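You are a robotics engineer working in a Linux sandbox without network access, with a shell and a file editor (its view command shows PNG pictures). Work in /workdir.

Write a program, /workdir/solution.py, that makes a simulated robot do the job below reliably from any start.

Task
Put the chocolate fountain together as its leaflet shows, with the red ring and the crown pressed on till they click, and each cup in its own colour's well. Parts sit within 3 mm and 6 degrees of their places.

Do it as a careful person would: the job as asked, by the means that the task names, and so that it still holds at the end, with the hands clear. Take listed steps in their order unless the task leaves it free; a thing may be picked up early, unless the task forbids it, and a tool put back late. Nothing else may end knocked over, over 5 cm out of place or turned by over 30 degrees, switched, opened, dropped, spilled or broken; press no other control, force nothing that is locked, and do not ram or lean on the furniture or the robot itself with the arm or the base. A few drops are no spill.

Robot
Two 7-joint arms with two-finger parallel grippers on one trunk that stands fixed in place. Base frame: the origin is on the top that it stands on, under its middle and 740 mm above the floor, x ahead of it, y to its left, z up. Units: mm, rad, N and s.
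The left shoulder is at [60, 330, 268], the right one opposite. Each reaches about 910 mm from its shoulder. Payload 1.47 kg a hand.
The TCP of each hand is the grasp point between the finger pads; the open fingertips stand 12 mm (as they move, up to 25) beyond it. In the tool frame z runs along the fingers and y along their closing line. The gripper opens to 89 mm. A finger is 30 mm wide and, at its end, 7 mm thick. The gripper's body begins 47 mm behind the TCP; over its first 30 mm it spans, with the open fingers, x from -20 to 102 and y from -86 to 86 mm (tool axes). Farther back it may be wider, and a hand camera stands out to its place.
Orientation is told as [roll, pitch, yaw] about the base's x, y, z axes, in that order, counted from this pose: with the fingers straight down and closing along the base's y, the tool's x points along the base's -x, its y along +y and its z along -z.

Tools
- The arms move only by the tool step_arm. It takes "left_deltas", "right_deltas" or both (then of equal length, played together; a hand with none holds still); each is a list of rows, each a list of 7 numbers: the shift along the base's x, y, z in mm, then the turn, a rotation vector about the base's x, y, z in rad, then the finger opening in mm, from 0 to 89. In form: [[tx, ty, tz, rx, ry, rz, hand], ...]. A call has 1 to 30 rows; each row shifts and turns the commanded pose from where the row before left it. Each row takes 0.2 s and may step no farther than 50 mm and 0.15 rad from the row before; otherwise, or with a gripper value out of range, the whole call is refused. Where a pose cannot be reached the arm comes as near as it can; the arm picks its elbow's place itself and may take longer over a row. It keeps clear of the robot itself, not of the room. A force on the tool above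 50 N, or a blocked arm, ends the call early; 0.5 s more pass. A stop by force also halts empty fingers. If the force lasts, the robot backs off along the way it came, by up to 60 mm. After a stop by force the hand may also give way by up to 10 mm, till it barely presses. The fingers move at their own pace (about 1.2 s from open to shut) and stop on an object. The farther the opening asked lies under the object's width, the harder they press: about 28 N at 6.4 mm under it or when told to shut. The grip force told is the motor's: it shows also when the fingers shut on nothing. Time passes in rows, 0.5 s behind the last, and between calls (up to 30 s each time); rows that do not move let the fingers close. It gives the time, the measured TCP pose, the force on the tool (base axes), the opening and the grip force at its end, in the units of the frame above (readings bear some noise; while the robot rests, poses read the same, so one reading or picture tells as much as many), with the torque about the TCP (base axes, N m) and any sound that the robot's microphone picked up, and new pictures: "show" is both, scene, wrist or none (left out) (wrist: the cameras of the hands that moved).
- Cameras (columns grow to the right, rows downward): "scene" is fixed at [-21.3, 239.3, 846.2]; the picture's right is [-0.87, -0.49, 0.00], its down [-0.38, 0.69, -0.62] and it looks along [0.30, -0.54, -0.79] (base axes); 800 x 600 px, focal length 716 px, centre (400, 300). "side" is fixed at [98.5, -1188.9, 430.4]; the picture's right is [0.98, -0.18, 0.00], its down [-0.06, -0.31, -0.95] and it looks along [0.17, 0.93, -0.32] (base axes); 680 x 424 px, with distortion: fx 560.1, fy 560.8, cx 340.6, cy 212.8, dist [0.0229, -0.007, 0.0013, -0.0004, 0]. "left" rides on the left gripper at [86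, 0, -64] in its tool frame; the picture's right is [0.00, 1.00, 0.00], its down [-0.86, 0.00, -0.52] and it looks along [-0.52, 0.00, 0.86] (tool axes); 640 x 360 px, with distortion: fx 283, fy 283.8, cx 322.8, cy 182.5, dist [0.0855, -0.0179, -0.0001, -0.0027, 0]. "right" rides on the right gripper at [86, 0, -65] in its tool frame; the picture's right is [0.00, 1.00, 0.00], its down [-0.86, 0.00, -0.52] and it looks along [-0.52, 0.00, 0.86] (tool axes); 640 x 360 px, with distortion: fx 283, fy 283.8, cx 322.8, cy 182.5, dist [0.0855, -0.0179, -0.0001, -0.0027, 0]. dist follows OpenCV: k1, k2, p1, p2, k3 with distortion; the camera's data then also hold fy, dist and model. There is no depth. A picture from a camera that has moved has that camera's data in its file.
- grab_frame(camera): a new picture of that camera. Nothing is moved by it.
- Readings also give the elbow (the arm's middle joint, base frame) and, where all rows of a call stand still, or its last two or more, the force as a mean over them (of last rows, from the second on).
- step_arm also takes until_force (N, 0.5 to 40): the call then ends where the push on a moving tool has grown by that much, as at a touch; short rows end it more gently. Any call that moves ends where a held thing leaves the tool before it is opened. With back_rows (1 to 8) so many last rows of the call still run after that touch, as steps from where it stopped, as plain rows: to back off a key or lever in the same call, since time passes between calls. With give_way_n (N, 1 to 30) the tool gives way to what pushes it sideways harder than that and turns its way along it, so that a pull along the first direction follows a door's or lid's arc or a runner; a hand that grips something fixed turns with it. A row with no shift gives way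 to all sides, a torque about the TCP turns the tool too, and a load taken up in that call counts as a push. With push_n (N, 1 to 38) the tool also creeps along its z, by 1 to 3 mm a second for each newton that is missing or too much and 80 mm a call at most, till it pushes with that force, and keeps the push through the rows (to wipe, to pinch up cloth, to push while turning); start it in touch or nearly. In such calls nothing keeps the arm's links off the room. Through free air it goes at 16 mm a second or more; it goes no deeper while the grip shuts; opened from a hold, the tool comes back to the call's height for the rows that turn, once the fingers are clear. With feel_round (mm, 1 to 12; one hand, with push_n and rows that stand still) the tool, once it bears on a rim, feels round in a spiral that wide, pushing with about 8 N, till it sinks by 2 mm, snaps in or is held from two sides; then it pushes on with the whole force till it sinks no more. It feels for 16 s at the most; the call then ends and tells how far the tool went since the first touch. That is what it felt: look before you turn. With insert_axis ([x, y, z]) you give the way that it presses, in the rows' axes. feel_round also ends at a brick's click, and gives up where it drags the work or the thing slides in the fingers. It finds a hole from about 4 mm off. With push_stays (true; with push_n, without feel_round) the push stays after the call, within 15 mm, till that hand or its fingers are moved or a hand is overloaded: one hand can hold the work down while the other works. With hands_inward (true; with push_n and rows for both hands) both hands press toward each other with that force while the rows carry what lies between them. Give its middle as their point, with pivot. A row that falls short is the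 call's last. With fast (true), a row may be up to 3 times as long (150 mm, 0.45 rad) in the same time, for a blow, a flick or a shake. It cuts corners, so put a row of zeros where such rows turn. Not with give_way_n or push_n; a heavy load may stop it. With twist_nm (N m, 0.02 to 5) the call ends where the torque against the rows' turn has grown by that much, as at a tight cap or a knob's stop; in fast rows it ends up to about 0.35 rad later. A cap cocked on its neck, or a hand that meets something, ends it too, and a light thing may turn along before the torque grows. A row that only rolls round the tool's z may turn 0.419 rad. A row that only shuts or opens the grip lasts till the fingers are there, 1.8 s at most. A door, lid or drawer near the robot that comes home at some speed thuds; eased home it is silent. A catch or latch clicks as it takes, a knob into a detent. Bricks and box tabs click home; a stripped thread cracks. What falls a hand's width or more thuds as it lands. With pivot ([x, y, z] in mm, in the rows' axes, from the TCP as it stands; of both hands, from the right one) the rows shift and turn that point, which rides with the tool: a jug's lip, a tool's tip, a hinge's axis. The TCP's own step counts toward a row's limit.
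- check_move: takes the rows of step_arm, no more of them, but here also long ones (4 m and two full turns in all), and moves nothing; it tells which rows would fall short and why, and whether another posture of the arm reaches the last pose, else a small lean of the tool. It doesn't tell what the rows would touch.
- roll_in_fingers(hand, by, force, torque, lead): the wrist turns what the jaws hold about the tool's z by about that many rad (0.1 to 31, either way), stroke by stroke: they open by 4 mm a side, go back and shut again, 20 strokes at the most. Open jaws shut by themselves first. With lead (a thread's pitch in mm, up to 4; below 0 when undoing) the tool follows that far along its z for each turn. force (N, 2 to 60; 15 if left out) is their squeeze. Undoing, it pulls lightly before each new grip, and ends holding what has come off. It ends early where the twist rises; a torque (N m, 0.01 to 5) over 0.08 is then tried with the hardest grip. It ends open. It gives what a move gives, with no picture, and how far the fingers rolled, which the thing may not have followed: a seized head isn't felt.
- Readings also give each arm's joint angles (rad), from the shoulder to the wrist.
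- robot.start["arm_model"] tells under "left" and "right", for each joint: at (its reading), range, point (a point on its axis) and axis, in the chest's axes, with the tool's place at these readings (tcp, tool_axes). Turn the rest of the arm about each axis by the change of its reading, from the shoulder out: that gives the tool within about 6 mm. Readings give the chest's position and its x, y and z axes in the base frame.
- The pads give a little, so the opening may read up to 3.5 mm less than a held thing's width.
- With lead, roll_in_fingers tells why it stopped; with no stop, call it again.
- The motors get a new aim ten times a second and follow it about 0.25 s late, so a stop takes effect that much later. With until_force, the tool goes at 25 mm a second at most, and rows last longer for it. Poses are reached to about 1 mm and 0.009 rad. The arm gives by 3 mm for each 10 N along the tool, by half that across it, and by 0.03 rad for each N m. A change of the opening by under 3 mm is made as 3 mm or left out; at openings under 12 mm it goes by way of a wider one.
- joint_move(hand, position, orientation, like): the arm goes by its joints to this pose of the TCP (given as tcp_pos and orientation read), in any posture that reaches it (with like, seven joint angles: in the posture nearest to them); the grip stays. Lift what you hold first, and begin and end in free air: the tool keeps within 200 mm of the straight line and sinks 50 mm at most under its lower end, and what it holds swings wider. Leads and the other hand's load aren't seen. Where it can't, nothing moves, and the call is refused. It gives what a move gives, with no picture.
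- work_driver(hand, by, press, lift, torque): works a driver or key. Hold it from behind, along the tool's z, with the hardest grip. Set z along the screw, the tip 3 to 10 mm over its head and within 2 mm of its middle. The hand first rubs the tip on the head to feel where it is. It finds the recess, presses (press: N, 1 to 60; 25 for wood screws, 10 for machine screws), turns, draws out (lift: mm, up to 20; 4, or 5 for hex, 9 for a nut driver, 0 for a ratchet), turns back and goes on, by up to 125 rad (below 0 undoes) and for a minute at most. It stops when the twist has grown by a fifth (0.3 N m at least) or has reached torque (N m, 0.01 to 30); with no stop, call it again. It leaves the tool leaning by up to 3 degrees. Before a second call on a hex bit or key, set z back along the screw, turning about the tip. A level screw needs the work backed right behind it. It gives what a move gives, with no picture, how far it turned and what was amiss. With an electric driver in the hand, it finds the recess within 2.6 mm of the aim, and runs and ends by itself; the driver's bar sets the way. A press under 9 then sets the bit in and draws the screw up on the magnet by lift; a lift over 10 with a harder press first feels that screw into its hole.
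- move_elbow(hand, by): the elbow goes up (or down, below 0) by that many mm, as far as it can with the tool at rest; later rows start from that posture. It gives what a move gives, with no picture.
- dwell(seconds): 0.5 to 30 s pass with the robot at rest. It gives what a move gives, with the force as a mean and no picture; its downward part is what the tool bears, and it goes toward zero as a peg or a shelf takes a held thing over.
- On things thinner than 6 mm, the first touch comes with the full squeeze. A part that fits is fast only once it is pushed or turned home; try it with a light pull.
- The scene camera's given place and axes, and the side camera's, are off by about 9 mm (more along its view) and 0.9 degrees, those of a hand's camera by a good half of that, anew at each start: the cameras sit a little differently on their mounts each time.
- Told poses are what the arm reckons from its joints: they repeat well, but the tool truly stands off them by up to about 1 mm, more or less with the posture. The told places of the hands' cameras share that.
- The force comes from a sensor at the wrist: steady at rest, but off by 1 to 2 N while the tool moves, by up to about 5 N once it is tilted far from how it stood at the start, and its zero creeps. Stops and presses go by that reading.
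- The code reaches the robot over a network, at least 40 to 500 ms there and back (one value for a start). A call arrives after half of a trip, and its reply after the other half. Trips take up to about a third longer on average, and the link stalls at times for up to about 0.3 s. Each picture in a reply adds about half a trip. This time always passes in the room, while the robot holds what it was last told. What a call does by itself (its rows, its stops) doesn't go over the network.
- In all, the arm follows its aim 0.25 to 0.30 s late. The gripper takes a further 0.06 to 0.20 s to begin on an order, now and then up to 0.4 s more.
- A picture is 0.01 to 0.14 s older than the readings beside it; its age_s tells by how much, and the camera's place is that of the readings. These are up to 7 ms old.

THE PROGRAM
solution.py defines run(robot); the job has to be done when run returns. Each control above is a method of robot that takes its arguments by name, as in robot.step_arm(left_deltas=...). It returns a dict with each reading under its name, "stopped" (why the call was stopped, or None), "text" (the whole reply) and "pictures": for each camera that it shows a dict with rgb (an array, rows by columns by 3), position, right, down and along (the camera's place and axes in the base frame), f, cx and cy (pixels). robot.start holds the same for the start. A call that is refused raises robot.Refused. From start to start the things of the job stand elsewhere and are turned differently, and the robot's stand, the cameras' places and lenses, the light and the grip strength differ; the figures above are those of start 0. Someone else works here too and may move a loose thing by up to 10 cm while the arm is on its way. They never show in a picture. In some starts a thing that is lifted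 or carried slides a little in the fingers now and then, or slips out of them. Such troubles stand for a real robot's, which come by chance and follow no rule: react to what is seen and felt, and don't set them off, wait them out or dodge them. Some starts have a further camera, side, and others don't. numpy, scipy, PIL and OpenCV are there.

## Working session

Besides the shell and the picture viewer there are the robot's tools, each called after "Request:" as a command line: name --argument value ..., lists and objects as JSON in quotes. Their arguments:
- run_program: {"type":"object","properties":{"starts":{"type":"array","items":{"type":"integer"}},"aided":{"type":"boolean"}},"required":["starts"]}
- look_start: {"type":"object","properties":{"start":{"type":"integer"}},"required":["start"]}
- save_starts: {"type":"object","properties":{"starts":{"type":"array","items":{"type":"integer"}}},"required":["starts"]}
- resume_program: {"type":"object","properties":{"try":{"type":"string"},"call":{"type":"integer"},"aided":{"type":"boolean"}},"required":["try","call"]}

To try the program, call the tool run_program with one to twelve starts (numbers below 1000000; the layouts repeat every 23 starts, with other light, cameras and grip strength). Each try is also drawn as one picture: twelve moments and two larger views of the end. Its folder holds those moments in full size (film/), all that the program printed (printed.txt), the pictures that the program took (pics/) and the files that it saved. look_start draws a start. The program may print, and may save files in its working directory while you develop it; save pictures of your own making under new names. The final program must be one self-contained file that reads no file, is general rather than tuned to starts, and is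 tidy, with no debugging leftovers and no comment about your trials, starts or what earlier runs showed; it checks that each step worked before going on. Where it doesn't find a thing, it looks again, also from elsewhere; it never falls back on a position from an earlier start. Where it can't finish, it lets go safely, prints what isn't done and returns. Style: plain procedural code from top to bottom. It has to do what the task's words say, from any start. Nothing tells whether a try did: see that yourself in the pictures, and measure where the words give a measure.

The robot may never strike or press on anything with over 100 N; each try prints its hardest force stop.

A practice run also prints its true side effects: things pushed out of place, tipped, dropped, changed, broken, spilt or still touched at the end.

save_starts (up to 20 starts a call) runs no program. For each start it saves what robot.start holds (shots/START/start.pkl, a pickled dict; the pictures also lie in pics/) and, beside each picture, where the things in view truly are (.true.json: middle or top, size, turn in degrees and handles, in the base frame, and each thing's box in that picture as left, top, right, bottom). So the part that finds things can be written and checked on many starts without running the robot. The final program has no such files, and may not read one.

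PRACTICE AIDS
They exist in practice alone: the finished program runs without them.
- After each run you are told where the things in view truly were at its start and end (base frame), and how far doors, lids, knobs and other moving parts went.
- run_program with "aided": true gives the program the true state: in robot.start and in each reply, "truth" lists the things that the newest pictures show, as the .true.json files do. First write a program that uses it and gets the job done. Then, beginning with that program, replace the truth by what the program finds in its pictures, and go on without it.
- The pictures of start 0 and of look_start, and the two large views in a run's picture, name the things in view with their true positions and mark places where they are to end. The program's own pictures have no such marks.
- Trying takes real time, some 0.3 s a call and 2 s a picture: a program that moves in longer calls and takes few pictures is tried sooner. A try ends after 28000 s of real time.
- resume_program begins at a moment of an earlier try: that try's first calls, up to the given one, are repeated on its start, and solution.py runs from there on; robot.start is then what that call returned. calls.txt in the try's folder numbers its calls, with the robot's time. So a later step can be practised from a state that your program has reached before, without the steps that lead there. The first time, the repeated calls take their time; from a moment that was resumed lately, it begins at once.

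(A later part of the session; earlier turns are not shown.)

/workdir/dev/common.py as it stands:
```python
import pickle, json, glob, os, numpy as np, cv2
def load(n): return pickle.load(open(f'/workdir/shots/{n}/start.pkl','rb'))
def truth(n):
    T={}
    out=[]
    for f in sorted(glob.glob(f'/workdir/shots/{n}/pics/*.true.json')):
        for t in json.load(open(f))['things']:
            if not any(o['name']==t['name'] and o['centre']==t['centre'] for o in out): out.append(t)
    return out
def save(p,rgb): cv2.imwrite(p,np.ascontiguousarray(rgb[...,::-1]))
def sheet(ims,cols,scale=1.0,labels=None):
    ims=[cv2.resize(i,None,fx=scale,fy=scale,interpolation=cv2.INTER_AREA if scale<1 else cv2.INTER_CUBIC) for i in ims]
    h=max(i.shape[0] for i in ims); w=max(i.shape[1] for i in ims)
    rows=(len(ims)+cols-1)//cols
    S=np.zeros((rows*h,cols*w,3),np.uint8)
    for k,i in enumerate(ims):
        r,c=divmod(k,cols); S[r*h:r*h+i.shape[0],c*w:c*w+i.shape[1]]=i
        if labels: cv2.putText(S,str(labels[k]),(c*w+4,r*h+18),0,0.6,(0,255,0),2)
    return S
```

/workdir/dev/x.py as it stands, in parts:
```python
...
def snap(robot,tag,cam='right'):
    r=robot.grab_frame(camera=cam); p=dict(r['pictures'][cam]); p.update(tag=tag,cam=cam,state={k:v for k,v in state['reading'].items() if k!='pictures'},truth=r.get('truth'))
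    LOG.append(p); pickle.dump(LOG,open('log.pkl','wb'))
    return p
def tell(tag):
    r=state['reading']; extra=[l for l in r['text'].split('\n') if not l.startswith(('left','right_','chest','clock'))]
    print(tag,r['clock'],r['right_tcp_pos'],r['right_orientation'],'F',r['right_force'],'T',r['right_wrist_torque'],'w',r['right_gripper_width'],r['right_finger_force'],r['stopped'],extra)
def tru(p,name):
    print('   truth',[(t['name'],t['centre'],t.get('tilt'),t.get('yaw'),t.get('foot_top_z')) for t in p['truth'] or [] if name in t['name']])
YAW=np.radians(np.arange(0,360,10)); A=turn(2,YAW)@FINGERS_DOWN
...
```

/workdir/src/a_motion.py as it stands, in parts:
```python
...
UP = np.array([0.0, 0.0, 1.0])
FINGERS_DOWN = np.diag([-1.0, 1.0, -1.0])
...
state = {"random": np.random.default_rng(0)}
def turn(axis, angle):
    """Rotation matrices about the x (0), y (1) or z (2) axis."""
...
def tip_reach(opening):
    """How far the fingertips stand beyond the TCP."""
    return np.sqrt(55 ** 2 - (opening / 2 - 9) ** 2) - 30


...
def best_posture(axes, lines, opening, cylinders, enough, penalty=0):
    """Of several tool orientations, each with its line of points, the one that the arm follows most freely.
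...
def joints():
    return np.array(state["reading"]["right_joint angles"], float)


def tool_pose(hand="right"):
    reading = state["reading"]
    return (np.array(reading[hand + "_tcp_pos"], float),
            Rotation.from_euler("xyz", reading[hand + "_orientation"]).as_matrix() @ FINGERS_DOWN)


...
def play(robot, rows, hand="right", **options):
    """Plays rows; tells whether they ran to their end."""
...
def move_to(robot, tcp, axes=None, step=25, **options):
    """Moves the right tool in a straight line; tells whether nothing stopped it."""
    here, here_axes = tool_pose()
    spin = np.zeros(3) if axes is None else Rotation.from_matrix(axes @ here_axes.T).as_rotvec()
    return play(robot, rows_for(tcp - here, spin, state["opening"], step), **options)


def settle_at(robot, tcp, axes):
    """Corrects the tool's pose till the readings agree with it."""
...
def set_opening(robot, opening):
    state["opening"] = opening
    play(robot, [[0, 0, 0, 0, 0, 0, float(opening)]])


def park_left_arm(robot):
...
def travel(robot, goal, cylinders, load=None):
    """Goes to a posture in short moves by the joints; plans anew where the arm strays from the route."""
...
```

Request:
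run_program --starts '[100]' --aided true

```text
start 100: the program ran to its end; ended at 347 s after 246 calls; force stops 0; side effects: none; picture: runs/013_start100/film.png
truly, at the start (base frame, mm): fountain base middle [235.0, -316.0, 44.0], turned -92.0 degrees; fountain bowl middle [191.0, -45.0, 14.0], turned -177.0 degrees; fountain auger middle [395.0, -586.0, 61.0], turned -97.0 degrees; fountain tower middle [317.0, -531.0, 68.0], turned -5.0 degrees; large fountain tier middle [64.0, -532.0, 14.0], turned -169.0 degrees; medium fountain tier middle [366.0, -158.0, 14.0], turned -73.0 degrees; small fountain tier middle [416.0, -273.0, 14.0], turned -92.0 degrees; topping cup middle [201.0, -528.0, 17.0], turned -35.0 degrees; topping cup middle [420.0, -509.0, 17.0], turned 52.0 degrees; topping cup middle [318.0, -458.0, 17.0], turned -84.0 degrees; sealing ring middle [231.0, -170.0, 5.0], turned -175.0 degrees; fountain crown middle [373.0, -360.0, 12.0], turned -99.0 degrees; lid middle [720.0, -20.0, 354.0], turned 170.0 degrees; salad oil bottle middle [720.0, -20.0, 259.0], turned 170.0 degrees; spinner crank middle [714.0, -200.0, 288.0], turned to 0.0 degrees (shut 0.0, open 360.0); bee guard middle [412.0, 70.0, 7.0], turned -90.0 degrees
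truly, at the end (base frame, mm): fountain base middle [235.0, -316.0, 44.0], turned -92.0 degrees; fountain bowl middle [262.0, -317.0, 64.0], turned 3.0 degrees; fountain auger middle [262.0, -317.0, 137.0], turned -37.0 degrees; fountain tower middle [261.0, -318.0, 122.0], turned 37.0 degrees; large fountain tier middle [261.0, -317.0, 108.0], turned -86.0 degrees; medium fountain tier middle [262.0, -318.0, 138.0], turned -91.0 degrees; small fountain tier middle [261.0, -318.0, 166.0], turned -101.0 degrees; topping cup middle [201.0, -528.0, 17.0], turned -35.0 degrees; topping cup middle [420.0, -509.0, 17.0], turned 52.0 degrees; topping cup middle [318.0, -458.0, 17.0], turned -84.0 degrees; sealing ring middle [167.0, -141.0, 5.0], turned -175.0 degrees; fountain crown middle [261.0, -317.0, 195.0], turned -89.0 degrees; ant moat middle [350.0, 405.0, 11.0], turned -90.0 degrees; fountain leaflet middle [584.0, -430.0, 133.0], turned -90.0 degrees; feeder basin middle [245.0, 300.0, 12.0], turned -90.0 degrees; feeder leaflet middle [584.0, 410.0, 133.0], turned -90.0 degrees
truly, parts that move: spinner crank turns from 0 (shut) to 360 (open) degrees: 0 at the start, 0 to 0 on the way, 0 at the end
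-317.4, 232.0] [0.004, -0.002, 2.273] F [-0.5, -0.6, -0.9] T [0.09, -0.06, 0.0] w 49.6 25.1 None ["right joints allow a turn about the tool's z of: [2.793, -5.411]"]
   truth [('fountain crown', [261.0, -317.0, 215.0], 0, -89.0, [203.0, 227.0])]
insert 326.6 [262.3, -317.6, 212.6] [0.004, -0.002, 2.273] F [-0.4, -0.5, -0.6] T [0.02, -0.02, 0.01] w 49.6 24.8 stopped in row 14 (right hand): the force on the tool changed by as much as was asked; the commanded pose now lies on the row's line, as far along as the tool got ["right joints allow a turn about the tool's z of: [2.618, -5.411]", "stopped in row 14 (right hand): the force on the tool changed by as much as was asked; the commanded pose now lies on the row's line, as far along as the tool got"]
   bottom at 183.90334450840356
   truth [('fountain crown', [261.0, -317.0, 195.0], 0, -89.0, [183.0, 207.0])]
feel 344.0 [261.8, -317.3, 211.4] [-0.003, 0.002, 2.281] F [0.9, -1.5, 6.3] T [0.08, -0.11, -0.01] w 49.6 25.0 None ["right joints allow a turn about the tool's z of: [2.618, -5.236]", 'the right tool went since the first touch: [-0.5, -0.1, -0.9]']
   bottom at 182.70334450840357
   truth [('fountain crown', [261.0, -317.0, 195.0], 0, -89.0, [183.0, 207.0])]
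open 345.7 [261.7, -317.4, 211.4] [-0.005, 0.002, 2.279] F [-0.2, -0.6, -1.1] T [0.09, -0.03, 0.01] w 59.2 0.1 None ["right joints allow a turn about the tool's z of: [2.618, -5.411]"]
   truth [('fountain base', [235.0, -316.0, 44.0], 0, -92.0, [0.0, 87.0]), ('fountain bowl', [262.0, -317.0, 64.0], 0, 3.0, [50.0, 78.0]), ('fountain auger', [262.0, -317.0, 137.0], 0, -37.0, [76.0, 198.0]), ('fountain tower', [261.0, -318.0, 122.0], 0, 37.0, [54.0, 190.0]), ('large fountain tier', [261.0, -317.0, 108.0], 0, -86.0, [94.0, 121.0]), ('medium fountain tier', [262.0, -318.0, 138.0], 0, -91.0, [124.0, 151.0]), ('small fountain tier', [261.0, -318.0, 166.0], 0, -101.0, [152.0, 179.0]), ('topping cup', [201.0, -528.0, 17.0], 0, -35.0, [0.0, 34.0]), ('topping cup', [420.0, -509.0, 17.0], 0, 52.0, [0.0, 34.0]), ('topping cup', [318.0, -458.0, 17.0], 0, -84.0, [0.0, 34.0]), ('sealing ring', [167.0, -141.0, 5.0], 0, -175.0, [0.0, 10.0]), ('fountain crown', [261.0, -317.0, 195.0], 0, -89.0, [183.0, 207.0]), ('ant moat', [350.0, 405.0, 11.0], 0, -90.0, [0.0, 22.0]), ('fountain leaflet', [584.0, -430.0, 133.0], 0, -90.0, [0.0, 265.0]), ('feeder basin', [245.0, 300.0, 12.0], 0, -90.0, [0.0, 24.0]), ('feeder leaflet', [584.0, 410.0, 133.0], 0, -90.0, [0.0, 265.0])]
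```

```bash
cd /workdir; sed -e 's/\["right joints allow[^"]*"/[/' -e 's/stopped in row \([0-9]*\) (right hand): the force[^"[]*/STOP\1 /g' runs/013_start100/printed.txt | cut -c1-260
```

```text
plan 46.1 15 [ 1.02 -0.53  0.11  2.58  0.07  1.09  1.61]
travel True [-0.04 -0.    0.04  0.    0.01  0.   -0.01]
bowl down 22.1 [190.1, -45.3, 30.8] [-0.005, -0.005, 2.62] F [-0.7, -0.2, -0.2] T [0.03, -0.1, 0.0] w 58.0 0.1 None []
grip 24.4 [189.9, -44.9, 29.6] [0.003, -0.003, 2.62] F [-0.4, -0.6, 0.9] T [0.11, -0.05, 0.0] w 41.9 26.4 None []
lift 26.8 [190.2, -44.5, 209.8] [0.003, -0.003, 2.618] F [0.0, -0.1, -1.2] T [0.02, 0.01, 0.0] w 41.9 26.3 None []
   truth [('fountain bowl', [191.0, -45.0, 194.0], 0, -177.0, [180.0, 208.0])]
plan 42.6 33 [ 1.43 -0.75 -0.89  2.6   2.52 -1.15  1.49]
   refused [ 1.16 -0.63 -0.35  2.58  1.32 -0.    1.53] [ 1.31 -0.69 -0.63  2.59  1.92 -0.59  1.51]
travel True [-0.06  0.05  0.02 -0.01  0.04  0.03 -0.06]
above 39.3 [261.5, -317.9, 121.2] [0.0, -0.002, -0.525] F [0.1, -0.1, -1.0] T [0.02, 0.01, 0.0] w 41.9 25.9 None []
   truth [('fountain bowl', [261.0, -317.0, 106.0], 0, 3.0, [92.0, 120.0])]
insert 44.7 [262.0, -317.9, 79.6] [0.0, -0.002, -0.524] F [-0.1, 0.1, 1.1] T [-0.06, 0.07, 0.02] w 41.9 26.2 STOP22 [, "STOP22 "]
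   bottom at 49.92505239872143
   truth [('fountain bowl', [261.0, -317.0, 64.0], 0, 3.0, [50.0, 78.0])]
open 46.2 [262.2, -318.0, 79.5] [-0.002, 0.007, -0.524] F [0.2, -0.3, -0.2] T [0.05, 0.04, 0.0] w 52.4 0.1 None []
   truth [('fountain base', [235.0, -316.0, 44.0], 0, -92.0, [0.0, 87.0]), ('fountain bowl', [262.0, -317.0, 64.0], 0, 3.0, [50.0, 78.0]), ('fountain auger', [395.0, -586.0, 61.0], 0, -97.0, [0.0, 122.0]), ('fountain tower', [317.0, -531.0, 68.0], 0, -5.0, [0.
plan 22.4 4 [ 2.45 -1.01 -1.    2.48  2.34 -1.43  1.2 ]
travel True [-0.06  0.09 -0.   -0.01  0.05  0.06 -0.08]
ring down 61.0 [231.3, -170.1, 24.8] [0.007, -0.005, 0.7] F [-0.1, -0.1, -0.3] T [0.02, 0.0, 0.0] w 60.5 0.1 None []
grip 64.0 [231.7, -170.2, 25.0] [-0.005, -0.002, 0.7] F [0.1, -0.3, 0.8] T [0.04, 0.03, 0.0] w 34.4 0.1 None []
lift 66.4 [231.8, -170.2, 204.8] [-0.005, -0.003, 0.7] F [-0.1, 0.2, -0.1] T [-0.02, -0.01, -0.01] w 34.4 0.2 None []
   truth [('sealing ring', [167.0, -141.0, 5.0], 0, -175.0, [0.0, 10.0]), ('perch ring', [230.0, 130.0, 12.0], 0, -90.0, [0.0, 24.0])]
plan 19.4 2 [ 1.81 -1.22 -0.97  2.68  2.25 -1.49  1.08]
travel True [-0.06  0.09  0.   -0.01  0.03  0.07 -0.08]
above 70.5 [261.6, -317.3, 115.7] [0.002, 0.002, 0.347] F [0.1, -0.3, 0.2] T [0.04, 0.02, 0.0] w 34.4 0.0 None []
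   truth [('sealing ring', [167.0, -141.0, 5.0], 0, -175.0, [0.0, 10.0])]
insert 73.7 [261.7, -317.2, 98.5] [0.0, 0.0, 0.347] F [-0.2, -1.4, -0.3] T [-0.02, -0.07, 0.0] w 34.4 0.9 STOP12 [, "STOP12 "]
   bottom at 73.55844313645045
   truth [('sealing ring', [167.0, -141.0, 5.0], 0, -175.0, [0.0, 10.0])]
feel 92.3 [261.5, -317.9, 90.6] [-0.001, -0.002, 0.346] F [-0.9, -0.8, 6.5] T [-0.02, 0.0, 0.04] w 34.1 11.5 None [, 'the right tool went since the first touch: [0.2, -0.4, 0.1]']
   bottom at 65.65844313645044
   truth [('sealing ring', [167.0, -141.0, 5.0], 0, -175.0, [0.0, 10.0])]
open 94.1 [261.5, -317.9, 90.5] [-0.001, -0.002, 0.346] F [-0.2, -0.5, -0.4] T [0.07, -0.02, 0.0] w 53.6 0.1 None []
   truth [('fountain base', [235.0, -316.0, 44.0], 0, -92.0, [0.0, 87.0]), ('fountain bowl', [262.0, -317.0, 64.0], 0, 3.0, [50.0, 78.0]), ('fountain auger', [395.0, -586.0, 61.0], 0, -97.0, [0.0, 122.0]), ('fountain tower', [317.0, -531.0, 68.0], 0, -5.0, [0.
plan 20.7 9 [-0.1  -0.21 -0.51  2.14 -0.11  1.18  1.02]
travel True [-0.01 -0.    0.    0.01  0.   -0.01 -0.  ]
auger down 112.1 [395.4, -585.8, 79.5] [0.004, -0.002, 1.574] F [0.0, -0.1, -0.1] T [0.01, 0.01, 0.0] w 41.5 0.0 None []
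grip 116.1 [395.5, -587.1, 80.8] [0.004, 0.007, 1.574] F [-0.1, -0.5, -0.1] T [0.07, -0.06, 0.0] w 25.7 24.3 None []
lift 118.5 [395.4, -585.5, 260.6] [0.004, 0.007, 1.574] F [0.1, -0.2, -0.8] T [0.02, 0.01, -0.01] w 25.7 24.1 None []
   truth [('fountain auger', [395.0, -585.0, 241.0], 0, -97.0, [179.0, 302.0])]
plan 15.6 15 [ 0.68 -1.16 -0.44  2.78 -0.4   1.49  1.05]
travel True [-0.04  0.02  0.02 -0.    0.02 -0.01 -0.02]
above 125.5 [261.4, -317.9, 170.9] [0.002, -0.004, 2.616] F [-0.4, 0.2, -0.8] T [-0.04, -0.05, 0.0] w 25.7 24.5 None []
   truth [('fountain auger', [261.0, -318.0, 151.0], 1, -38.0, [90.0, 212.0])]
insert 128.6 [262.3, -317.7, 156.9] [-0.009, 0.002, 2.614] F [0.3, 0.2, 0.4] T [0.01, -0.02, 0.0] w 25.1 24.3 STOP11 [, "STOP11 "]
   bottom at 77.03142976165682
   truth [('fountain auger', [262.0, -318.0, 137.0], 0, -38.0, [76.0, 198.0])]
open 130.0 [261.4, -317.8, 156.8] [0.002, 0.004, 2.615] F [-0.2, 0.1, -0.7] T [0.0, -0.03, 0.0] w 35.6 0.0 None []
   truth [('fountain base', [235.0, -316.0, 44.0], 0, -92.0, [0.0, 87.0]), ('fountain bowl', [262.0, -317.0, 64.0], 0, 3.0, [50.0, 78.0]), ('fountain auger', [262.0, -317.0, 137.0], 0, -37.0, [76.0, 198.0]), ('fountain tower', [317.0, -531.0, 68.0], 0, -5.0, [
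plan 61.7 9 [-0.53 -0.53 -0.11  2.34 -0.06  1.32  0.96]
travel True [-0.  0.  0. -0.  0. -0. -0.]
tower down 142.1 [316.2, -531.4, 111.9] [-0.002, 0.0, 1.572] F [-0.3, 0.2, -0.6] T [-0.03, -0.03, 0.0] w 56.4 0.0 None []
grip 146.1 [316.5, -531.5, 111.9] [0.007, -0.003, 1.572] F [0.0, 0.1, 0.0] T [0.01, -0.02, 0.0] w 40.9 26.2 None []
lift 148.5 [316.8, -532.3, 292.3] [0.007, -0.003, 1.574] F [-0.1, 0.1, -1.4] T [-0.01, 0.0, -0.01] w 40.9 26.4 None []
   truth [('fountain tower', [317.0, -532.0, 249.0], 0, -5.0, [181.0, 317.0])]
plan 16.1 13 [ 0.09 -0.92 -0.01  2.33 -0.01  1.73  0.95]
   route 1 10.8
travel True [-0.02  0.    0.01 -0.    0.01  0.   -0.01]
above 156.4 [261.5, -316.8, 315.5] [0.007, 0.003, 2.278] F [0.4, 0.3, -0.7] T [-0.05, 0.06, 0.0] w 40.9 26.1 None []
   truth [('fountain tower', [261.0, -317.0, 271.0], 0, 35.0, [203.0, 339.0])]
insert 174.2 [262.2, -317.9, 166.1] [0.007, 0.004, 2.278] F [-0.6, -0.4, 0.1] T [0.01, -0.07, 0.0] w 40.9 26.9 STOP16 [, "STOP16 "]
   bottom at 54.27333374618115
   truth [('fountain tower', [262.0, -318.0, 122.0], 0, 35.0, [54.0, 190.0])]
open 175.4 [261.5, -317.4, 166.0] [0.007, 0.004, 2.278] F [-0.6, 0.0, -0.4] T [0.0, -0.09, 0.0] w 50.8 0.1 None []
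   truth [('fountain base', [235.0, -316.0, 44.0], 0, -92.0, [0.0, 87.0]), ('fountain bowl', [262.0, -317.0, 64.0], 0, 3.0, [50.0, 78.0]), ('fountain auger', [262.0, -317.0, 137.0], 0, -37.0, [76.0, 198.0]), ('fountain tower', [261.0, -318.0, 122.0], 0, 36.0, 
plan 18.5 30 [ 0.12 -1.1  -0.88  2.56  2.39 -1.5   0.73]
travel True [-0.05  0.05  0.01 -0.    0.02  0.04 -0.05]
large down 195.0 [61.9, -531.9, 36.9] [-0.004, 0.0, -1.049] F [0.0, -0.3, -0.4] T [0.04, 0.0, 0.0] w 70.1 0.0 None []
grip 199.1 [63.3, -533.2, 36.9] [-0.003, -0.001, -1.049] F [-0.4, -0.3, 0.6] T [0.08, -0.08, 0.01] w 53.6 24.2 None []
lift 201.5 [62.1, -533.0, 217.4] [-0.003, -0.001, -1.049] F [0.0, -0.7, -0.7] T [0.08, 0.01, 0.0] w 53.6 24.3 None []
   truth [('large fountain tier', [62.0, -532.0, 194.0], 0, -169.0, [180.0, 207.0])]
plan 18.9 2 [ 1.45 -0.8  -0.72  2.32  2.65 -1.5   0.59]
   route 7 5.7
travel True [-0.06  0.04  0.01 -0.01  0.03  0.02 -0.06]
above 211.3 [261.1, -317.5, 239.7] [0.0, 0.005, 0.352] F [-0.2, -0.3, -0.9] T [0.05, -0.01, 0.0] w 53.6 24.3 None []
   truth [('large fountain tier', [260.0, -318.0, 216.0], 0, -89.0, [202.0, 230.0])]
insert 221.7 [261.5, -317.4, 151.5] [-0.002, 0.003, 0.352] F [-0.4, -0.1, 2.8] T [0.02, -0.02, 0.01] w 53.6 24.6 None []
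   bottom at 114.61611521869241
   truth [('large fountain tier', [260.0, -317.0, 128.0], 0, -89.0, [114.0, 142.0])]
open 223.2 [261.5, -317.4, 151.5] [-0.002, 0.003, 0.352] F [-0.4, -0.1, 2.9] T [0.02, -0.02, 0.01] w 64.8 0.1 None []
   truth [('fountain base', [235.0, -316.0, 44.0], 0, -92.0, [0.0, 87.0]), ('fountain bowl', [262.0, -317.0, 64.0], 0, 3.0, [50.0, 78.0]), ('fountain auger', [262.0, -317.0, 137.0], 0, -37.0, [76.0, 198.0]), ('fountain tower', [261.0, -318.0, 122.0], 0, 36.0, 
plan 40.0 16 [ 0.86 -0.42 -0.31  2.46 -0.15  1.09  0.99]
travel True [-0.05  0.    0.04  0.    0.02 -0.   -0.02]
medium down 241.5 [365.8, -158.5, 37.7] [0.003, 0.004, 2.791] F [-0.3, -0.3, -0.7] T [0.04, -0.03, 0.0] w 64.8 0.2 None []
grip 243.0 [365.8, -158.6, 37.8] [0.003, 0.004, 2.791] F [-0.6, -0.5, -0.4] T [0.08, -0.03, 0.02] w 48.0 23.8 None []
lift 245.4 [365.6, -157.4, 217.6] [0.003, 0.002, 2.791] F [-0.2, -0.1, -1.4] T [0.01, -0.02, 0.0] w 48.0 23.4 None []
   truth [('medium fountain tier', [366.0, -158.0, 193.0], 0, -73.0, [180.0, 207.0])]
plan 15.4 14 [ 0.34 -1.02 -0.16  2.58 -0.14  1.57  0.95]
   route 3 8.0
travel True [-0.01 -0.    0.01  0.    0.   -0.   -0.01]
above 251.5 [261.6, -317.5, 240.7] [-0.005, 0.002, 2.447] F [-0.4, 0.1, -1.2] T [-0.03, -0.05, 0.01] w 48.0 23.4 None []
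   truth [('medium fountain tier', [261.0, -318.0, 216.0], 0, -92.0, [202.0, 230.0])]
insert 261.4 [261.8, -317.7, 161.9] [-0.003, 0.002, 2.447] F [-0.5, 0.1, 0.0] T [-0.04, 0.0, 0.0] w 48.0 23.3 STOP11 [, "STOP11 "]
   bottom at 124.05648100287038
   truth [('medium fountain tier', [262.0, -318.0, 138.0], 0, -92.0, [124.0, 151.0])]
open 262.8 [261.8, -317.6, 161.8] [-0.003, 0.002, 2.447] F [-0.1, 0.0, -0.6] T [0.0, 0.0, 0.0] w 58.3 0.1 None []
   truth [('fountain base', [235.0, -316.0, 44.0], 0, -92.0, [0.0, 87.0]), ('fountain bowl', [262.0, -317.0, 64.0], 0, 3.0, [50.0, 78.0]), ('fountain auger', [262.0, -317.0, 137.0], 0, -37.0, [76.0, 198.0]), ('fountain tower', [261.0, -318.0, 122.0], 0, 36.0, 
plan 33.6 14 [ 0.22 -0.36 -0.06  2.43 -0.03  1.07  0.88]
travel True [ 0.    0.   -0.   -0.   -0.    0.    0.01]
small down 276.1 [415.2, -274.1, 39.3] [0.005, 0.001, 2.449] F [-0.2, -0.2, -0.2] T [0.02, -0.03, 0.01] w 58.3 0.0 None []
grip 280.1 [415.1, -274.2, 38.3] [0.0, 0.011, 2.44] F [0.0, -0.3, -0.3] T [0.04, -0.04, 0.0] w 43.1 24.0 None []
lift 282.5 [414.4, -274.1, 218.6] [0.002, 0.009, 2.44] F [-0.2, 0.1, -1.3] T [-0.03, -0.02, 0.0] w 43.1 25.0 None []
   truth [('small fountain tier', [414.0, -274.0, 194.0], 0, -92.0, [180.0, 208.0])]
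plan 30.3 13 [ 0.08 -1.   -0.01  2.58 -0.01  1.56  0.95]
   route 2 7.9
travel True [-0.01 -0.    0.01  0.    0.01 -0.   -0.01]
above 286.6 [261.5, -317.5, 241.3] [0.0, 0.0, 2.267] F [-0.4, -0.6, -1.0] T [0.08, -0.05, 0.01] w 43.1 24.2 None []
   truth [('small fountain tier', [261.0, -318.0, 217.0], 1, -102.0, [203.0, 231.0])]
insert 292.6 [261.8, -317.4, 190.4] [0.0, 0.002, 2.267] F [-0.5, 0.1, 1.6] T [-0.04, -0.1, 0.01] w 43.1 24.3 None []
   bottom at 151.83928678592864
   truth [('small fountain tier', [261.0, -318.0, 166.0], 0, -102.0, [152.0, 179.0])]
open 294.1 [261.5, -317.5, 190.1] [0.0, 0.002, 2.267] F [-0.4, -0.1, -1.0] T [0.01, -0.06, 0.01] w 53.3 0.0 None []
   truth [('fountain base', [235.0, -316.0, 44.0], 0, -92.0, [0.0, 87.0]), ('fountain bowl', [262.0, -317.0, 64.0], 0, 3.0, [50.0, 78.0]), ('fountain auger', [262.0, -317.0, 137.0], 0, -37.0, [76.0, 198.0]), ('fountain tower', [261.0, -318.0, 122.0], 0, 36.0, 
plan 2.8 12 [-0.09 -0.52 -0.01  2.58 -0.    1.08  0.95]
   route 2 2.7
travel True [-0.01  0.    0.01  0.    0.01 -0.   -0.  ]
crown down 308.6 [372.7, -360.2, 28.1] [0.0, 0.0, 2.101] F [-0.1, -0.4, -0.6] T [0.05, 0.0, 0.01] w 65.1 0.1 None []
grip 311.0 [373.5, -360.6, 29.2] [0.0, 0.0, 2.092] F [-0.5, -0.4, 0.0] T [0.04, -0.04, 0.01] w 49.6 25.2 None []
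lift 313.4 [372.6, -360.8, 208.4] [0.0, 0.0, 2.092] F [0.0, 0.0, -1.2] T [-0.01, 0.0, 0.0] w 49.6 25.0 None []
   truth [('fountain crown', [372.0, -360.0, 191.0], 0, -99.0, [179.0, 203.0])]
plan 38.7 13 [ 0.08 -1.01 -0.01  2.61 -0.01  1.54  0.95]
   route 3 3.0
travel True [-0.01  0.    0.01  0.    0.01  0.   -0.01]
above 323.0 [261.6, -317.4, 232.0] [0.004, -0.002, 2.273] F [-0.5, -0.6, -0.9] T [0.09, -0.06, 0.0] w 49.6 25.1 None []
   truth [('fountain crown', [261.0, -317.0, 215.0], 0, -89.0, [203.0, 227.0])]
insert 326.6 [262.3, -317.6, 212.6] [0.004, -0.002, 2.273] F [-0.4, -0.5, -0.6] T [0.02, -0.02, 0.01] w 49.6 24.8 STOP14 [, "STOP14 "]
   bottom at 183.90334450840356
   truth [('fountain crown', [261.0, -317.0, 195.0], 0, -89.0, [183.0, 207.0])]
feel 344.0 [261.8, -317.3, 211.4] [-0.003, 0.002, 2.281] F [0.9, -1.5, 6.3] T [0.08, -0.11, -0.01] w 49.6 25.0 None [, 'the right tool went since the first touch: [-0.5, -0.1, -0.9]']
   bottom at 182.70334450840357
   truth [('fountain crown', [261.0, -317.0, 195.0], 0, -89.0, [183.0, 207.0])]
open 345.7 [261.7, -317.4, 211.4] [-0.005, 0.002, 2.279] F [-0.2, -0.6, -1.1] T [0.09, -0.03, 0.01] w 59.2 0.1 None []
   truth [('fountain base', [235.0, -316.0, 44.0], 0, -92.0, [0.0, 87.0]), ('fountain bowl', [262.0, -317.0, 64.0], 0, 3.0, [50.0, 78.0]), ('fountain auger', [262.0, -317.0, 137.0], 0, -37.0, [76.0, 198.0]), ('fountain tower', [261.0, -318.0, 122.0], 0, 37.0, 
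```

View /workdir/runs/013_start100/film.png

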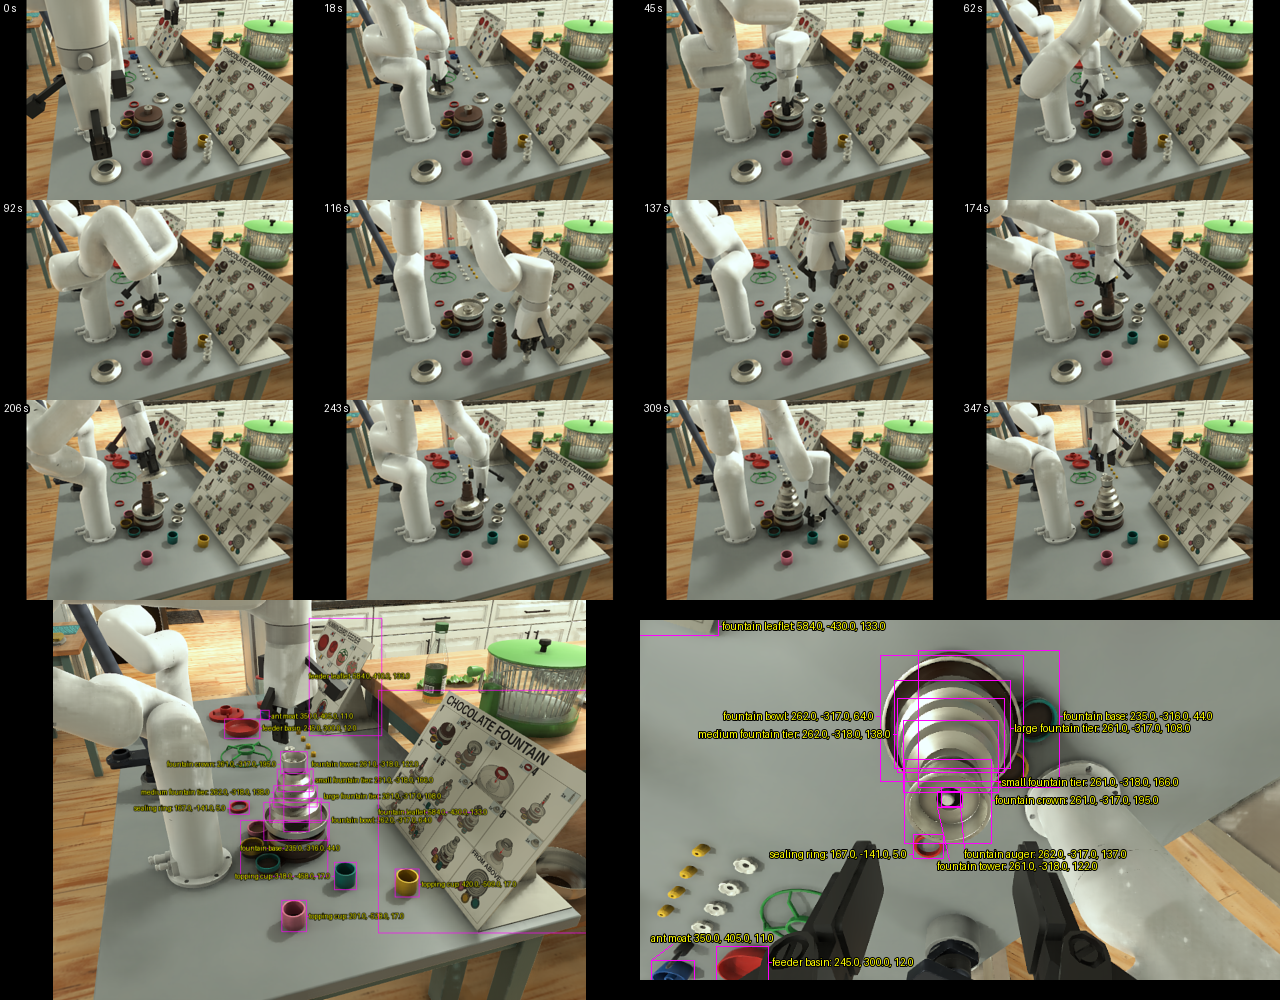

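```bash
cd /workdir
sed -n '36,75p' runs/013_start100/calls.txt | tr '\n' ';'; tail -3 runs/013_start100/calls.txt
cat > solution.py <<'E'
import sys; sys.path.insert(0,'/workdir/dev')
from x import *
def run(robot):
    state.update(reading=robot.start,leaflets=[(487,-430,210),(487,410,210)],heard=0,opening=59)
    park_left_arm(robot)
    B=np.array([261.45,-317.7]); R=tool_pose()[1]
    set_opening(robot,40); e=tip_reach(40)
    p=np.array([*B,212+e]); move_to(robot,p); settle_at(robot,p,R)
    move_to(robot,p-[0,0,10],step=1,until_force=4); tell('touch'); print(tool_pose()[0][2]-e)
    for k in range(9):
        play(robot,[[0,0,-0.5,0,0,0,40]]*3); tell('press'); print(tool_pose()[0][2]-e)
        if state['reading']['right_force'][2]>36: break
    move_to(robot,p+[0,0,50]); tru(snap(robot,'pressed'),'crown')
    W=[(191.8,-254.4),(167.7,-314.4),(187.6,-375.6)]
    stack=[(*B,66,80),(*B,52,106),(*B,43,136),(*B,35,166),(*B,25,206),(-20,0,70,600)]
    T={'pink':(200.7,-528.6,20,34),'yellow':(420,-510,20,34),'teal':(318,-459,20,34)}
    for n,j,lean,off in (('pink',0,0.7,0),('teal',2,0.7,1.5)):
        x,y,r,h=T.pop(n); cyl=list(T.values())+stack
        AA=turn(2,YAW)@turn(1,lean)@FINGERS_DOWN
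        def st(p,op,load=None):
            tcp=np.array(p)-AA[:,:,2]*tip_reach(40)
            lines=np.stack([tcp,tcp+45*UP,tcp+45*UP-60*AA[:,:,2],tcp+45*UP-130*AA[:,:,2]],1)
            g,i,P=best_posture(AA,lines,op,cyl,15); print('plan',g,i,P.round(2)); assert travel(robot,P[-1],cyl,load)
            settle_at(robot,lines[i,-1],AA[i]); snap(robot,'hover'); move_to(robot,lines[i,1]); settle_at(robot,lines[i,1],AA[i]); tell('over'); print(joints()-P[1]); return AA[i],lines[i]
        set_opening(robot,56); R,l=st((x,y,24),56)
        move_to(robot,l[0],step=5,until_force=8); settle_at(robot,l[0],R); set_opening(robot,30); tell('grip'); snap(robot,'grip')
        move_to(robot,l[1]); move_to(robot,l[-1]); tru(snap(robot,'lift'),'cup')
        R,l=st((W[j][0]+off,W[j][1],24+8),46,np.array([(0,0,30,25.)])); tru(snap(robot,'over'),'cup')
        move_to(robot,l[0]+14*UP); settle_at(robot,l[0]+14*UP,R)
        move_to(robot,l[0]-6*UP,step=2,until_force=6); tell('insert'); print('bottom',tool_pose()[0]-l[0]+8*UP); tru(snap(robot,'in'),'cup')
        set_opening(robot,47); move_to(robot,l[1]); move_to(robot,l[2]); tru(snap(robot,'left'),'cup'); move_to(robot,l[-1])
E
```

```text
36 49.0 s step_arm;37 50.5 s joint_move;38 52.0 s joint_move;39 52.9 s step_arm;40 53.7 s step_arm;41 54.6 s step_arm;42 56.6 s step_arm;43 57.5 s step_arm;44 58.3 s step_arm;45 59.2 s step_arm;46 61.0 s step_arm;47 61.9 s step_arm;48 62.7 s step_arm;49 64.0 s step_arm;50 64.1 s grab_frame;51 66.4 s step_arm;52 66.5 s grab_frame;53 68.4 s joint_move;54 69.3 s step_arm;55 70.5 s step_arm;56 70.6 s grab_frame;57 73.7 s step_arm;58 73.8 s grab_frame;59 92.3 s step_arm;60 92.4 s grab_frame;61 94.1 s step_arm;62 95.4 s step_arm;63 95.5 s grab_frame;64 96.7 s step_arm;65 98.4 s joint_move;66 100.0 s joint_move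;67 101.5 s joint_move;68 103.1 s joint_move;69 103.9 s step_arm;70 104.8 s step_arm;71 105.6 s step_arm;72 107.7 s step_arm;73 108.5 s step_arm;74 109.4 s step_arm;75 110.2 s step_arm;243 345.7 s step_arm
244 347.0 s step_arm
245 347.1 s grab_frame
```

Request:
resume_program --try "013_start100" --call 245 --aided true

```text
start 100: the program ran to its end; ended at 464 s after 102 calls; force stops 0; side effects: none; picture: runs/014_start100/film.png
truly, at the start (base frame, mm): fountain base middle [235.0, -316.0, 44.0], turned -92.0 degrees; fountain bowl middle [191.0, -45.0, 14.0], turned -177.0 degrees; fountain auger middle [395.0, -586.0, 61.0], turned -97.0 degrees; fountain tower middle [317.0, -531.0, 68.0], turned -5.0 degrees; large fountain tier middle [64.0, -532.0, 14.0], turned -169.0 degrees; medium fountain tier middle [366.0, -158.0, 14.0], turned -73.0 degrees; small fountain tier middle [416.0, -273.0, 14.0], turned -92.0 degrees; topping cup middle [201.0, -528.0, 17.0], turned -35.0 degrees; topping cup middle [420.0, -509.0, 17.0], turned 52.0 degrees; topping cup middle [318.0, -458.0, 17.0], turned -84.0 degrees; sealing ring middle [231.0, -170.0, 5.0], turned -175.0 degrees; fountain crown middle [373.0, -360.0, 12.0], turned -99.0 degrees; lid middle [720.0, -20.0, 354.0], turned 170.0 degrees; salad oil bottle middle [720.0, -20.0, 259.0], turned 170.0 degrees; spinner crank middle [714.0, -200.0, 288.0], turned to 0.0 degrees (shut 0.0, open 360.0); bee guard middle [412.0, 70.0, 7.0], turned -90.0 degrees
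truly, at the end (base frame, mm): fountain base middle [235.0, -316.0, 44.0], turned -92.0 degrees; fountain bowl middle [262.0, -317.0, 64.0], turned 3.0 degrees; fountain auger middle [262.0, -317.0, 137.0], turned -35.0 degrees; fountain tower middle [261.0, -318.0, 122.0], turned 36.0 degrees; large fountain tier middle [262.0, -318.0, 108.0], turned -86.0 degrees; medium fountain tier middle [261.0, -317.0, 138.0], turned -91.0 degrees; small fountain tier middle [261.0, -318.0, 166.0], turned -101.0 degrees; topping cup middle [192.0, -254.0, 27.0], turned 65.0 degrees; topping cup middle [420.0, -509.0, 17.0], turned 52.0 degrees; topping cup middle [189.0, -375.0, 27.0], turned 146.0 degrees; sealing ring middle [167.0, -141.0, 5.0], turned -175.0 degrees; fountain crown middle [261.0, -318.0, 195.0], turned -89.0 degrees; feeder leaflet middle [584.0, 410.0, 133.0], turned -90.0 degrees; bee guard middle [412.0, 235.0, 7.0], turned -90.0 degrees; fountain leaflet middle [584.0, -430.0, 133.0], turned -90.0 degrees
truly, parts that move: spinner crank turns from 0 (shut) to 360 (open) degrees: 0 at the start, 0 to 0 on the way, 0 at the end
 22.000000000000057 2 [[-0.14  0.27 -0.05  2.34 -0.35  1.17  2.85]
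 [-0.13  0.16 -0.05  2.33 -0.34  1.29  2.81]
 [-0.11  0.16 -0.02  2.17 -0.3   1.46  2.8 ]
 [-0.08  0.21  0.    1.94 -0.27  1.64  2.78]]
over 428.9 [332.1, -453.0, 87.0] [-0.005, 0.7, 0.347] F [-0.2, -0.3, -0.7] T [0.01, 0.05, -0.03] w 56.4 0.2 None ["right joints allow a turn about the tool's z of: [0.175, -5.934]"]
[ 0.04022381 -0.00070332 -0.03800259  0.00288949  0.00095793 -0.00311071
  0.00168172]
grip 435.9 [332.7, -454.5, 42.0] [-0.005, 0.702, 0.347] F [-0.4, -0.5, -0.5] T [0.04, 0.02, -0.04] w 38.1 20.8 None ["right joints allow a turn about the tool's z of: [0.175, -6.283]"]
   truth [('topping cup', [192.0, -254.0, 27.0], 0, 65.0, [10.0, 44.0]), ('topping cup', [420.0, -509.0, 17.0], 0, 52.0, [0.0, 34.0]), ('topping cup', [398.0, -429.0, 161.0], 0, -84.0, [144.0, 178.0])]
plan 11.380546569824219 25 [[ 0.75  1.32 -1.7   2.94  1.2   2.03  2.85]
 [ 0.78  1.36 -1.92  2.92  1.01  2.12  2.87]
 [ 0.59  1.27 -2.04  2.77  0.81  2.12  2.8 ]
 [ 0.42  1.15 -2.12  2.57  0.66  2.13  2.77]]
   route 22 1.0
over 452.5 [183.9, -390.1, 95.0] [0.01, 0.693, -1.91] F [-0.3, -0.9, -0.8] T [0.15, -0.05, 0.01] w 38.1 20.2 None ["right joints allow a turn about the tool's z of: [0.524, -0.524]"]
[-0.01178811  0.05373859  0.00986878 -0.00163781  0.01275041  0.04243027
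 -0.03021039]
   truth [('topping cup', [192.0, -254.0, 27.0], 0, 65.0, [10.0, 44.0]), ('topping cup', [420.0, -509.0, 17.0], 0, 52.0, [0.0, 34.0]), ('topping cup', [189.0, -376.0, 70.0], 1, 146.0, [52.0, 87.0])]
insert 458.8 [184.0, -389.9, 52.0] [0.007, 0.705, -1.913] F [0.0, -0.6, -0.1] T [0.14, -0.01, 0.03] w 38.1 19.9 stopped in row 9 (right hand): the force on the tool changed by as much as was asked; the commanded pose now lies on the row's line, as far along as the tool got ["right joints allow a turn about the tool's z of: [0.349, -0.524]", "stopped in row 9 (right hand): the force on the tool changed by as much as was asked; the commanded pose now lies on the row's line, as far along as the tool got"]
bottom [0.16354326 0.16146627 9.72885758]
   truth [('topping cup', [192.0, -254.0, 27.0], 0, 65.0, [10.0, 44.0]), ('topping cup', [420.0, -509.0, 17.0], 0, 52.0, [0.0, 34.0]), ('topping cup', [189.0, -376.0, 27.0], 0, 146.0, [10.0, 44.0])]
   truth [('topping cup', [192.0, -254.0, 27.0], 0, 65.0, [10.0, 44.0]), ('topping cup', [420.0, -509.0, 17.0], 0, 52.0, [0.0, 34.0]), ('topping cup', [189.0, -375.0, 27.0], 0, 146.0, [10.0, 44.0])]
```

```bash
cd /workdir; cat > dev/p.sh <<'E'
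sed -e 's/\["right joints allow[^"]*"/[/' -e 's/stopped in row \([0-9]*\) (right hand): the force[^"[]*/STOP\1 /g' /workdir/runs/$1*/printed.txt | cut -c1-${2:-260}
E
sh dev/p.sh 014 | head -50; cat > /tmp/v.py <<'E'
import sys; sys.path.insert(0,'/workdir/dev')
from common import *
L=pickle.load(open('/workdir/runs/013_start100/log.pkl','rb'))+pickle.load(open('/workdir/runs/014_start100/log.pkl','rb'))
V=[l for l in L if l['tag'].split()[-1] in('above','left','over','in','pressed') and not l['tag'].startswith('ring') and l['tag'].split()[-1]!='in']
save('/tmp/a.png',sheet([l['rgb'][:,80:560] for l in V],5,0.8,[l['tag'] for l in V]))
E
python3 /tmp/v.py
```

```text
touch 356.7 [261.9, -317.8, 231.6] [0.005, 0.0, 2.272] F [-0.5, -0.2, -0.2] T [0.04, -0.04, 0.0] w 40.0 0.1 STOP7 [, "STOP7 "]
207.71122565877008
press 357.9 [262.0, -317.8, 231.5] [0.003, 0.0, 2.272] F [-0.5, -0.5, 1.6] T [0.06, -0.08, 0.0] w 40.0 0.4 None []
207.61122565877008
press 359.2 [262.0, -317.6, 231.3] [0.002, 0.004, 2.273] F [-0.2, -1.1, 5.3] T [0.04, -0.09, 0.0] w 40.0 0.5 None []
207.4112256587701
press 360.5 [262.6, -317.3, 231.2] [0.003, 0.002, 2.273] F [-2.0, -0.6, 7.2] T [0.07, -0.01, 0.01] w 40.3 1.2 None []
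207.31122565877007
press 362.3 [263.1, -316.8, 231.3] [-0.005, 0.005, 2.272] F [0.4, -1.1, 8.9] T [0.09, -0.16, 0.0] w 37.5 0.2 None []
207.4112256587701
press 364.4 [263.2, -317.3, 230.0] [-0.002, 0.005, 2.273] F [-0.1, -0.2, 11.6] T [0.14, -0.06, 0.0] w 42.8 3.2 None []
206.11122565877008
press 366.2 [263.9, -317.0, 231.5] [-0.002, 0.007, 2.272] F [-1.7, 0.0, 16.0] T [0.1, 0.08, 0.0] w 34.7 2.3 None []
207.61122565877008
press 368.0 [263.6, -316.8, 229.4] [0.002, 0.007, 2.273] F [-2.6, -0.6, 14.9] T [0.01, 0.11, 0.0] w 43.1 3.9 None []
205.5112256587701
press 369.8 [263.9, -316.8, 229.9] [0.002, 0.007, 2.274] F [-2.4, 0.3, 17.5] T [-0.04, 0.06, 0.0] w 41.2 0.1 None []
206.0112256587701
press 371.0 [264.5, -316.7, 230.3] [0.002, 0.005, 2.274] F [-4.2, 0.8, 22.5] T [-0.04, 0.22, 0.0] w 38.4 4.5 None []
206.4112256587701
   truth [('fountain crown', [261.0, -318.0, 195.0], 0, -89.0, [183.0, 207.0])]
plan 22.000000000000057 0 [[-0.53  0.14 -0.07  2.54 -0.41  1.1   2.85]
 [-0.53  0.01 -0.06  2.53 -0.39  1.24  2.8 ]
 [-0.49 -0.   -0.03  2.38 -0.33  1.41  2.78]
 [-0.46  0.03  0.    2.17 -0.29  1.59  2.77]]
over 382.9 [216.5, -528.6, 87.2] [-0.002, 0.705, 0.0] F [-0.1, -0.4, -0.4] T [0.03, 0.02, -0.03] w 56.1 0.1 None []
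[-0.00089278  0.00472782  0.00392446 -0.00509255 -0.00068771  0.00320044
  0.00443918]
grip 388.2 [216.3, -529.0, 42.5] [0.005, 0.695, 0.003] F [-0.2, -0.3, -0.8] T [0.02, 0.09, -0.02] w 38.1 22.2 None []
   truth [('topping cup', [285.0, -529.0, 161.0], 0, -35.0, [144.0, 178.0]), ('topping cup', [420.0, -509.0, 17.0], 0, 52.0, [0.0, 34.0]), ('topping cup', [318.0, -458.0, 17.0], 0, -84.0, [0.0, 34.0])]
plan 10.945976257324219 10 [[ 1.05 -0.19  0.08  2.9  -0.43  1.07  2.85]
 [ 1.07 -0.38  0.08  2.88 -0.36  1.26  2.76]
 [ 1.12 -0.38  0.12  2.73 -0.29  1.43  2.74]
 [ 1.14 -0.34  0.16  2.51 -0.24  1.6   2.74]]
   route 1 1.0
over 404.5 [188.6, -239.6, 95.5] [0.0, 0.698, 1.744] F [-0.7, -0.6, -1.4] T [-0.05, -0.08, 0.07] w 38.1 22.6 None []
[-0.03922604 -0.00422448  0.04443184  0.00278309  0.01346066 -0.00427063
 -0.00816789]
   truth [('topping cup', [191.0, -255.0, 70.0], 0, 65.0, [53.0, 87.0]), ('topping cup', [420.0, -509.0, 17.0], 0, 52.0, [0.0, 34.0]), ('topping cup', [318.0, -458.0, 17.0], 0, -84.0, [0.0, 34.0])]
insert 410.5 [189.2, -239.5, 52.4] [0.0, 0.698, 1.743] F [-0.5, -0.2, -0.2] T [-0.05, -0.05, 0.04] w 38.1 23.1 STOP8 [, "STOP8 "]
bottom [ 0.07237095 -0.25576879 10.12885758]
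   truth [('topping cup', [192.0, -254.0, 27.0], 0, 65.0, [10.0, 44.0]), ('topping cup', [420.0, -509.0, 17.0], 0, 52.0, [0.0, 34.0]), ('topping cup', [318.0, -458.0, 17.0], 0, -84.0, [0.0, 34.0])]
   truth [('topping cup', [192.0, -254.0, 27.0], 0, 65.0, [10.0, 44.0]), ('topping cup', [420.0, -509.0, 17.0], 0, 52.0, [0.0, 34.0]), ('topping cup', [318.0, -458.0, 17.0], 0, -84.0, [0.0, 34.0])]
plan 22.000000000000057 2 [[-0.14  0.27 -0.05  2.34 -0.35  1.17  2.85]
 [-0.13  0.16 -0.05  2.33 -0.34  1.29  2.81]
 [-0.11  0.16 -0.02  2.17 -0.3   1.46  2.8 ]
 [-0.08  0.21  0.    1.94 -0.27  1.64  2.78]]
over 428.9 [332.1, -453.0, 87.0] [-0.005, 0.7, 0.347] F [-0.2, -0.3, -0.7] T [0.01, 0.05, -0.03] w 56.4 0.2 None []
[ 0.04022381 -0.00070332 -0.03800259  0.00288949  0.00095793 -0.00311071
  0.00168172]
```

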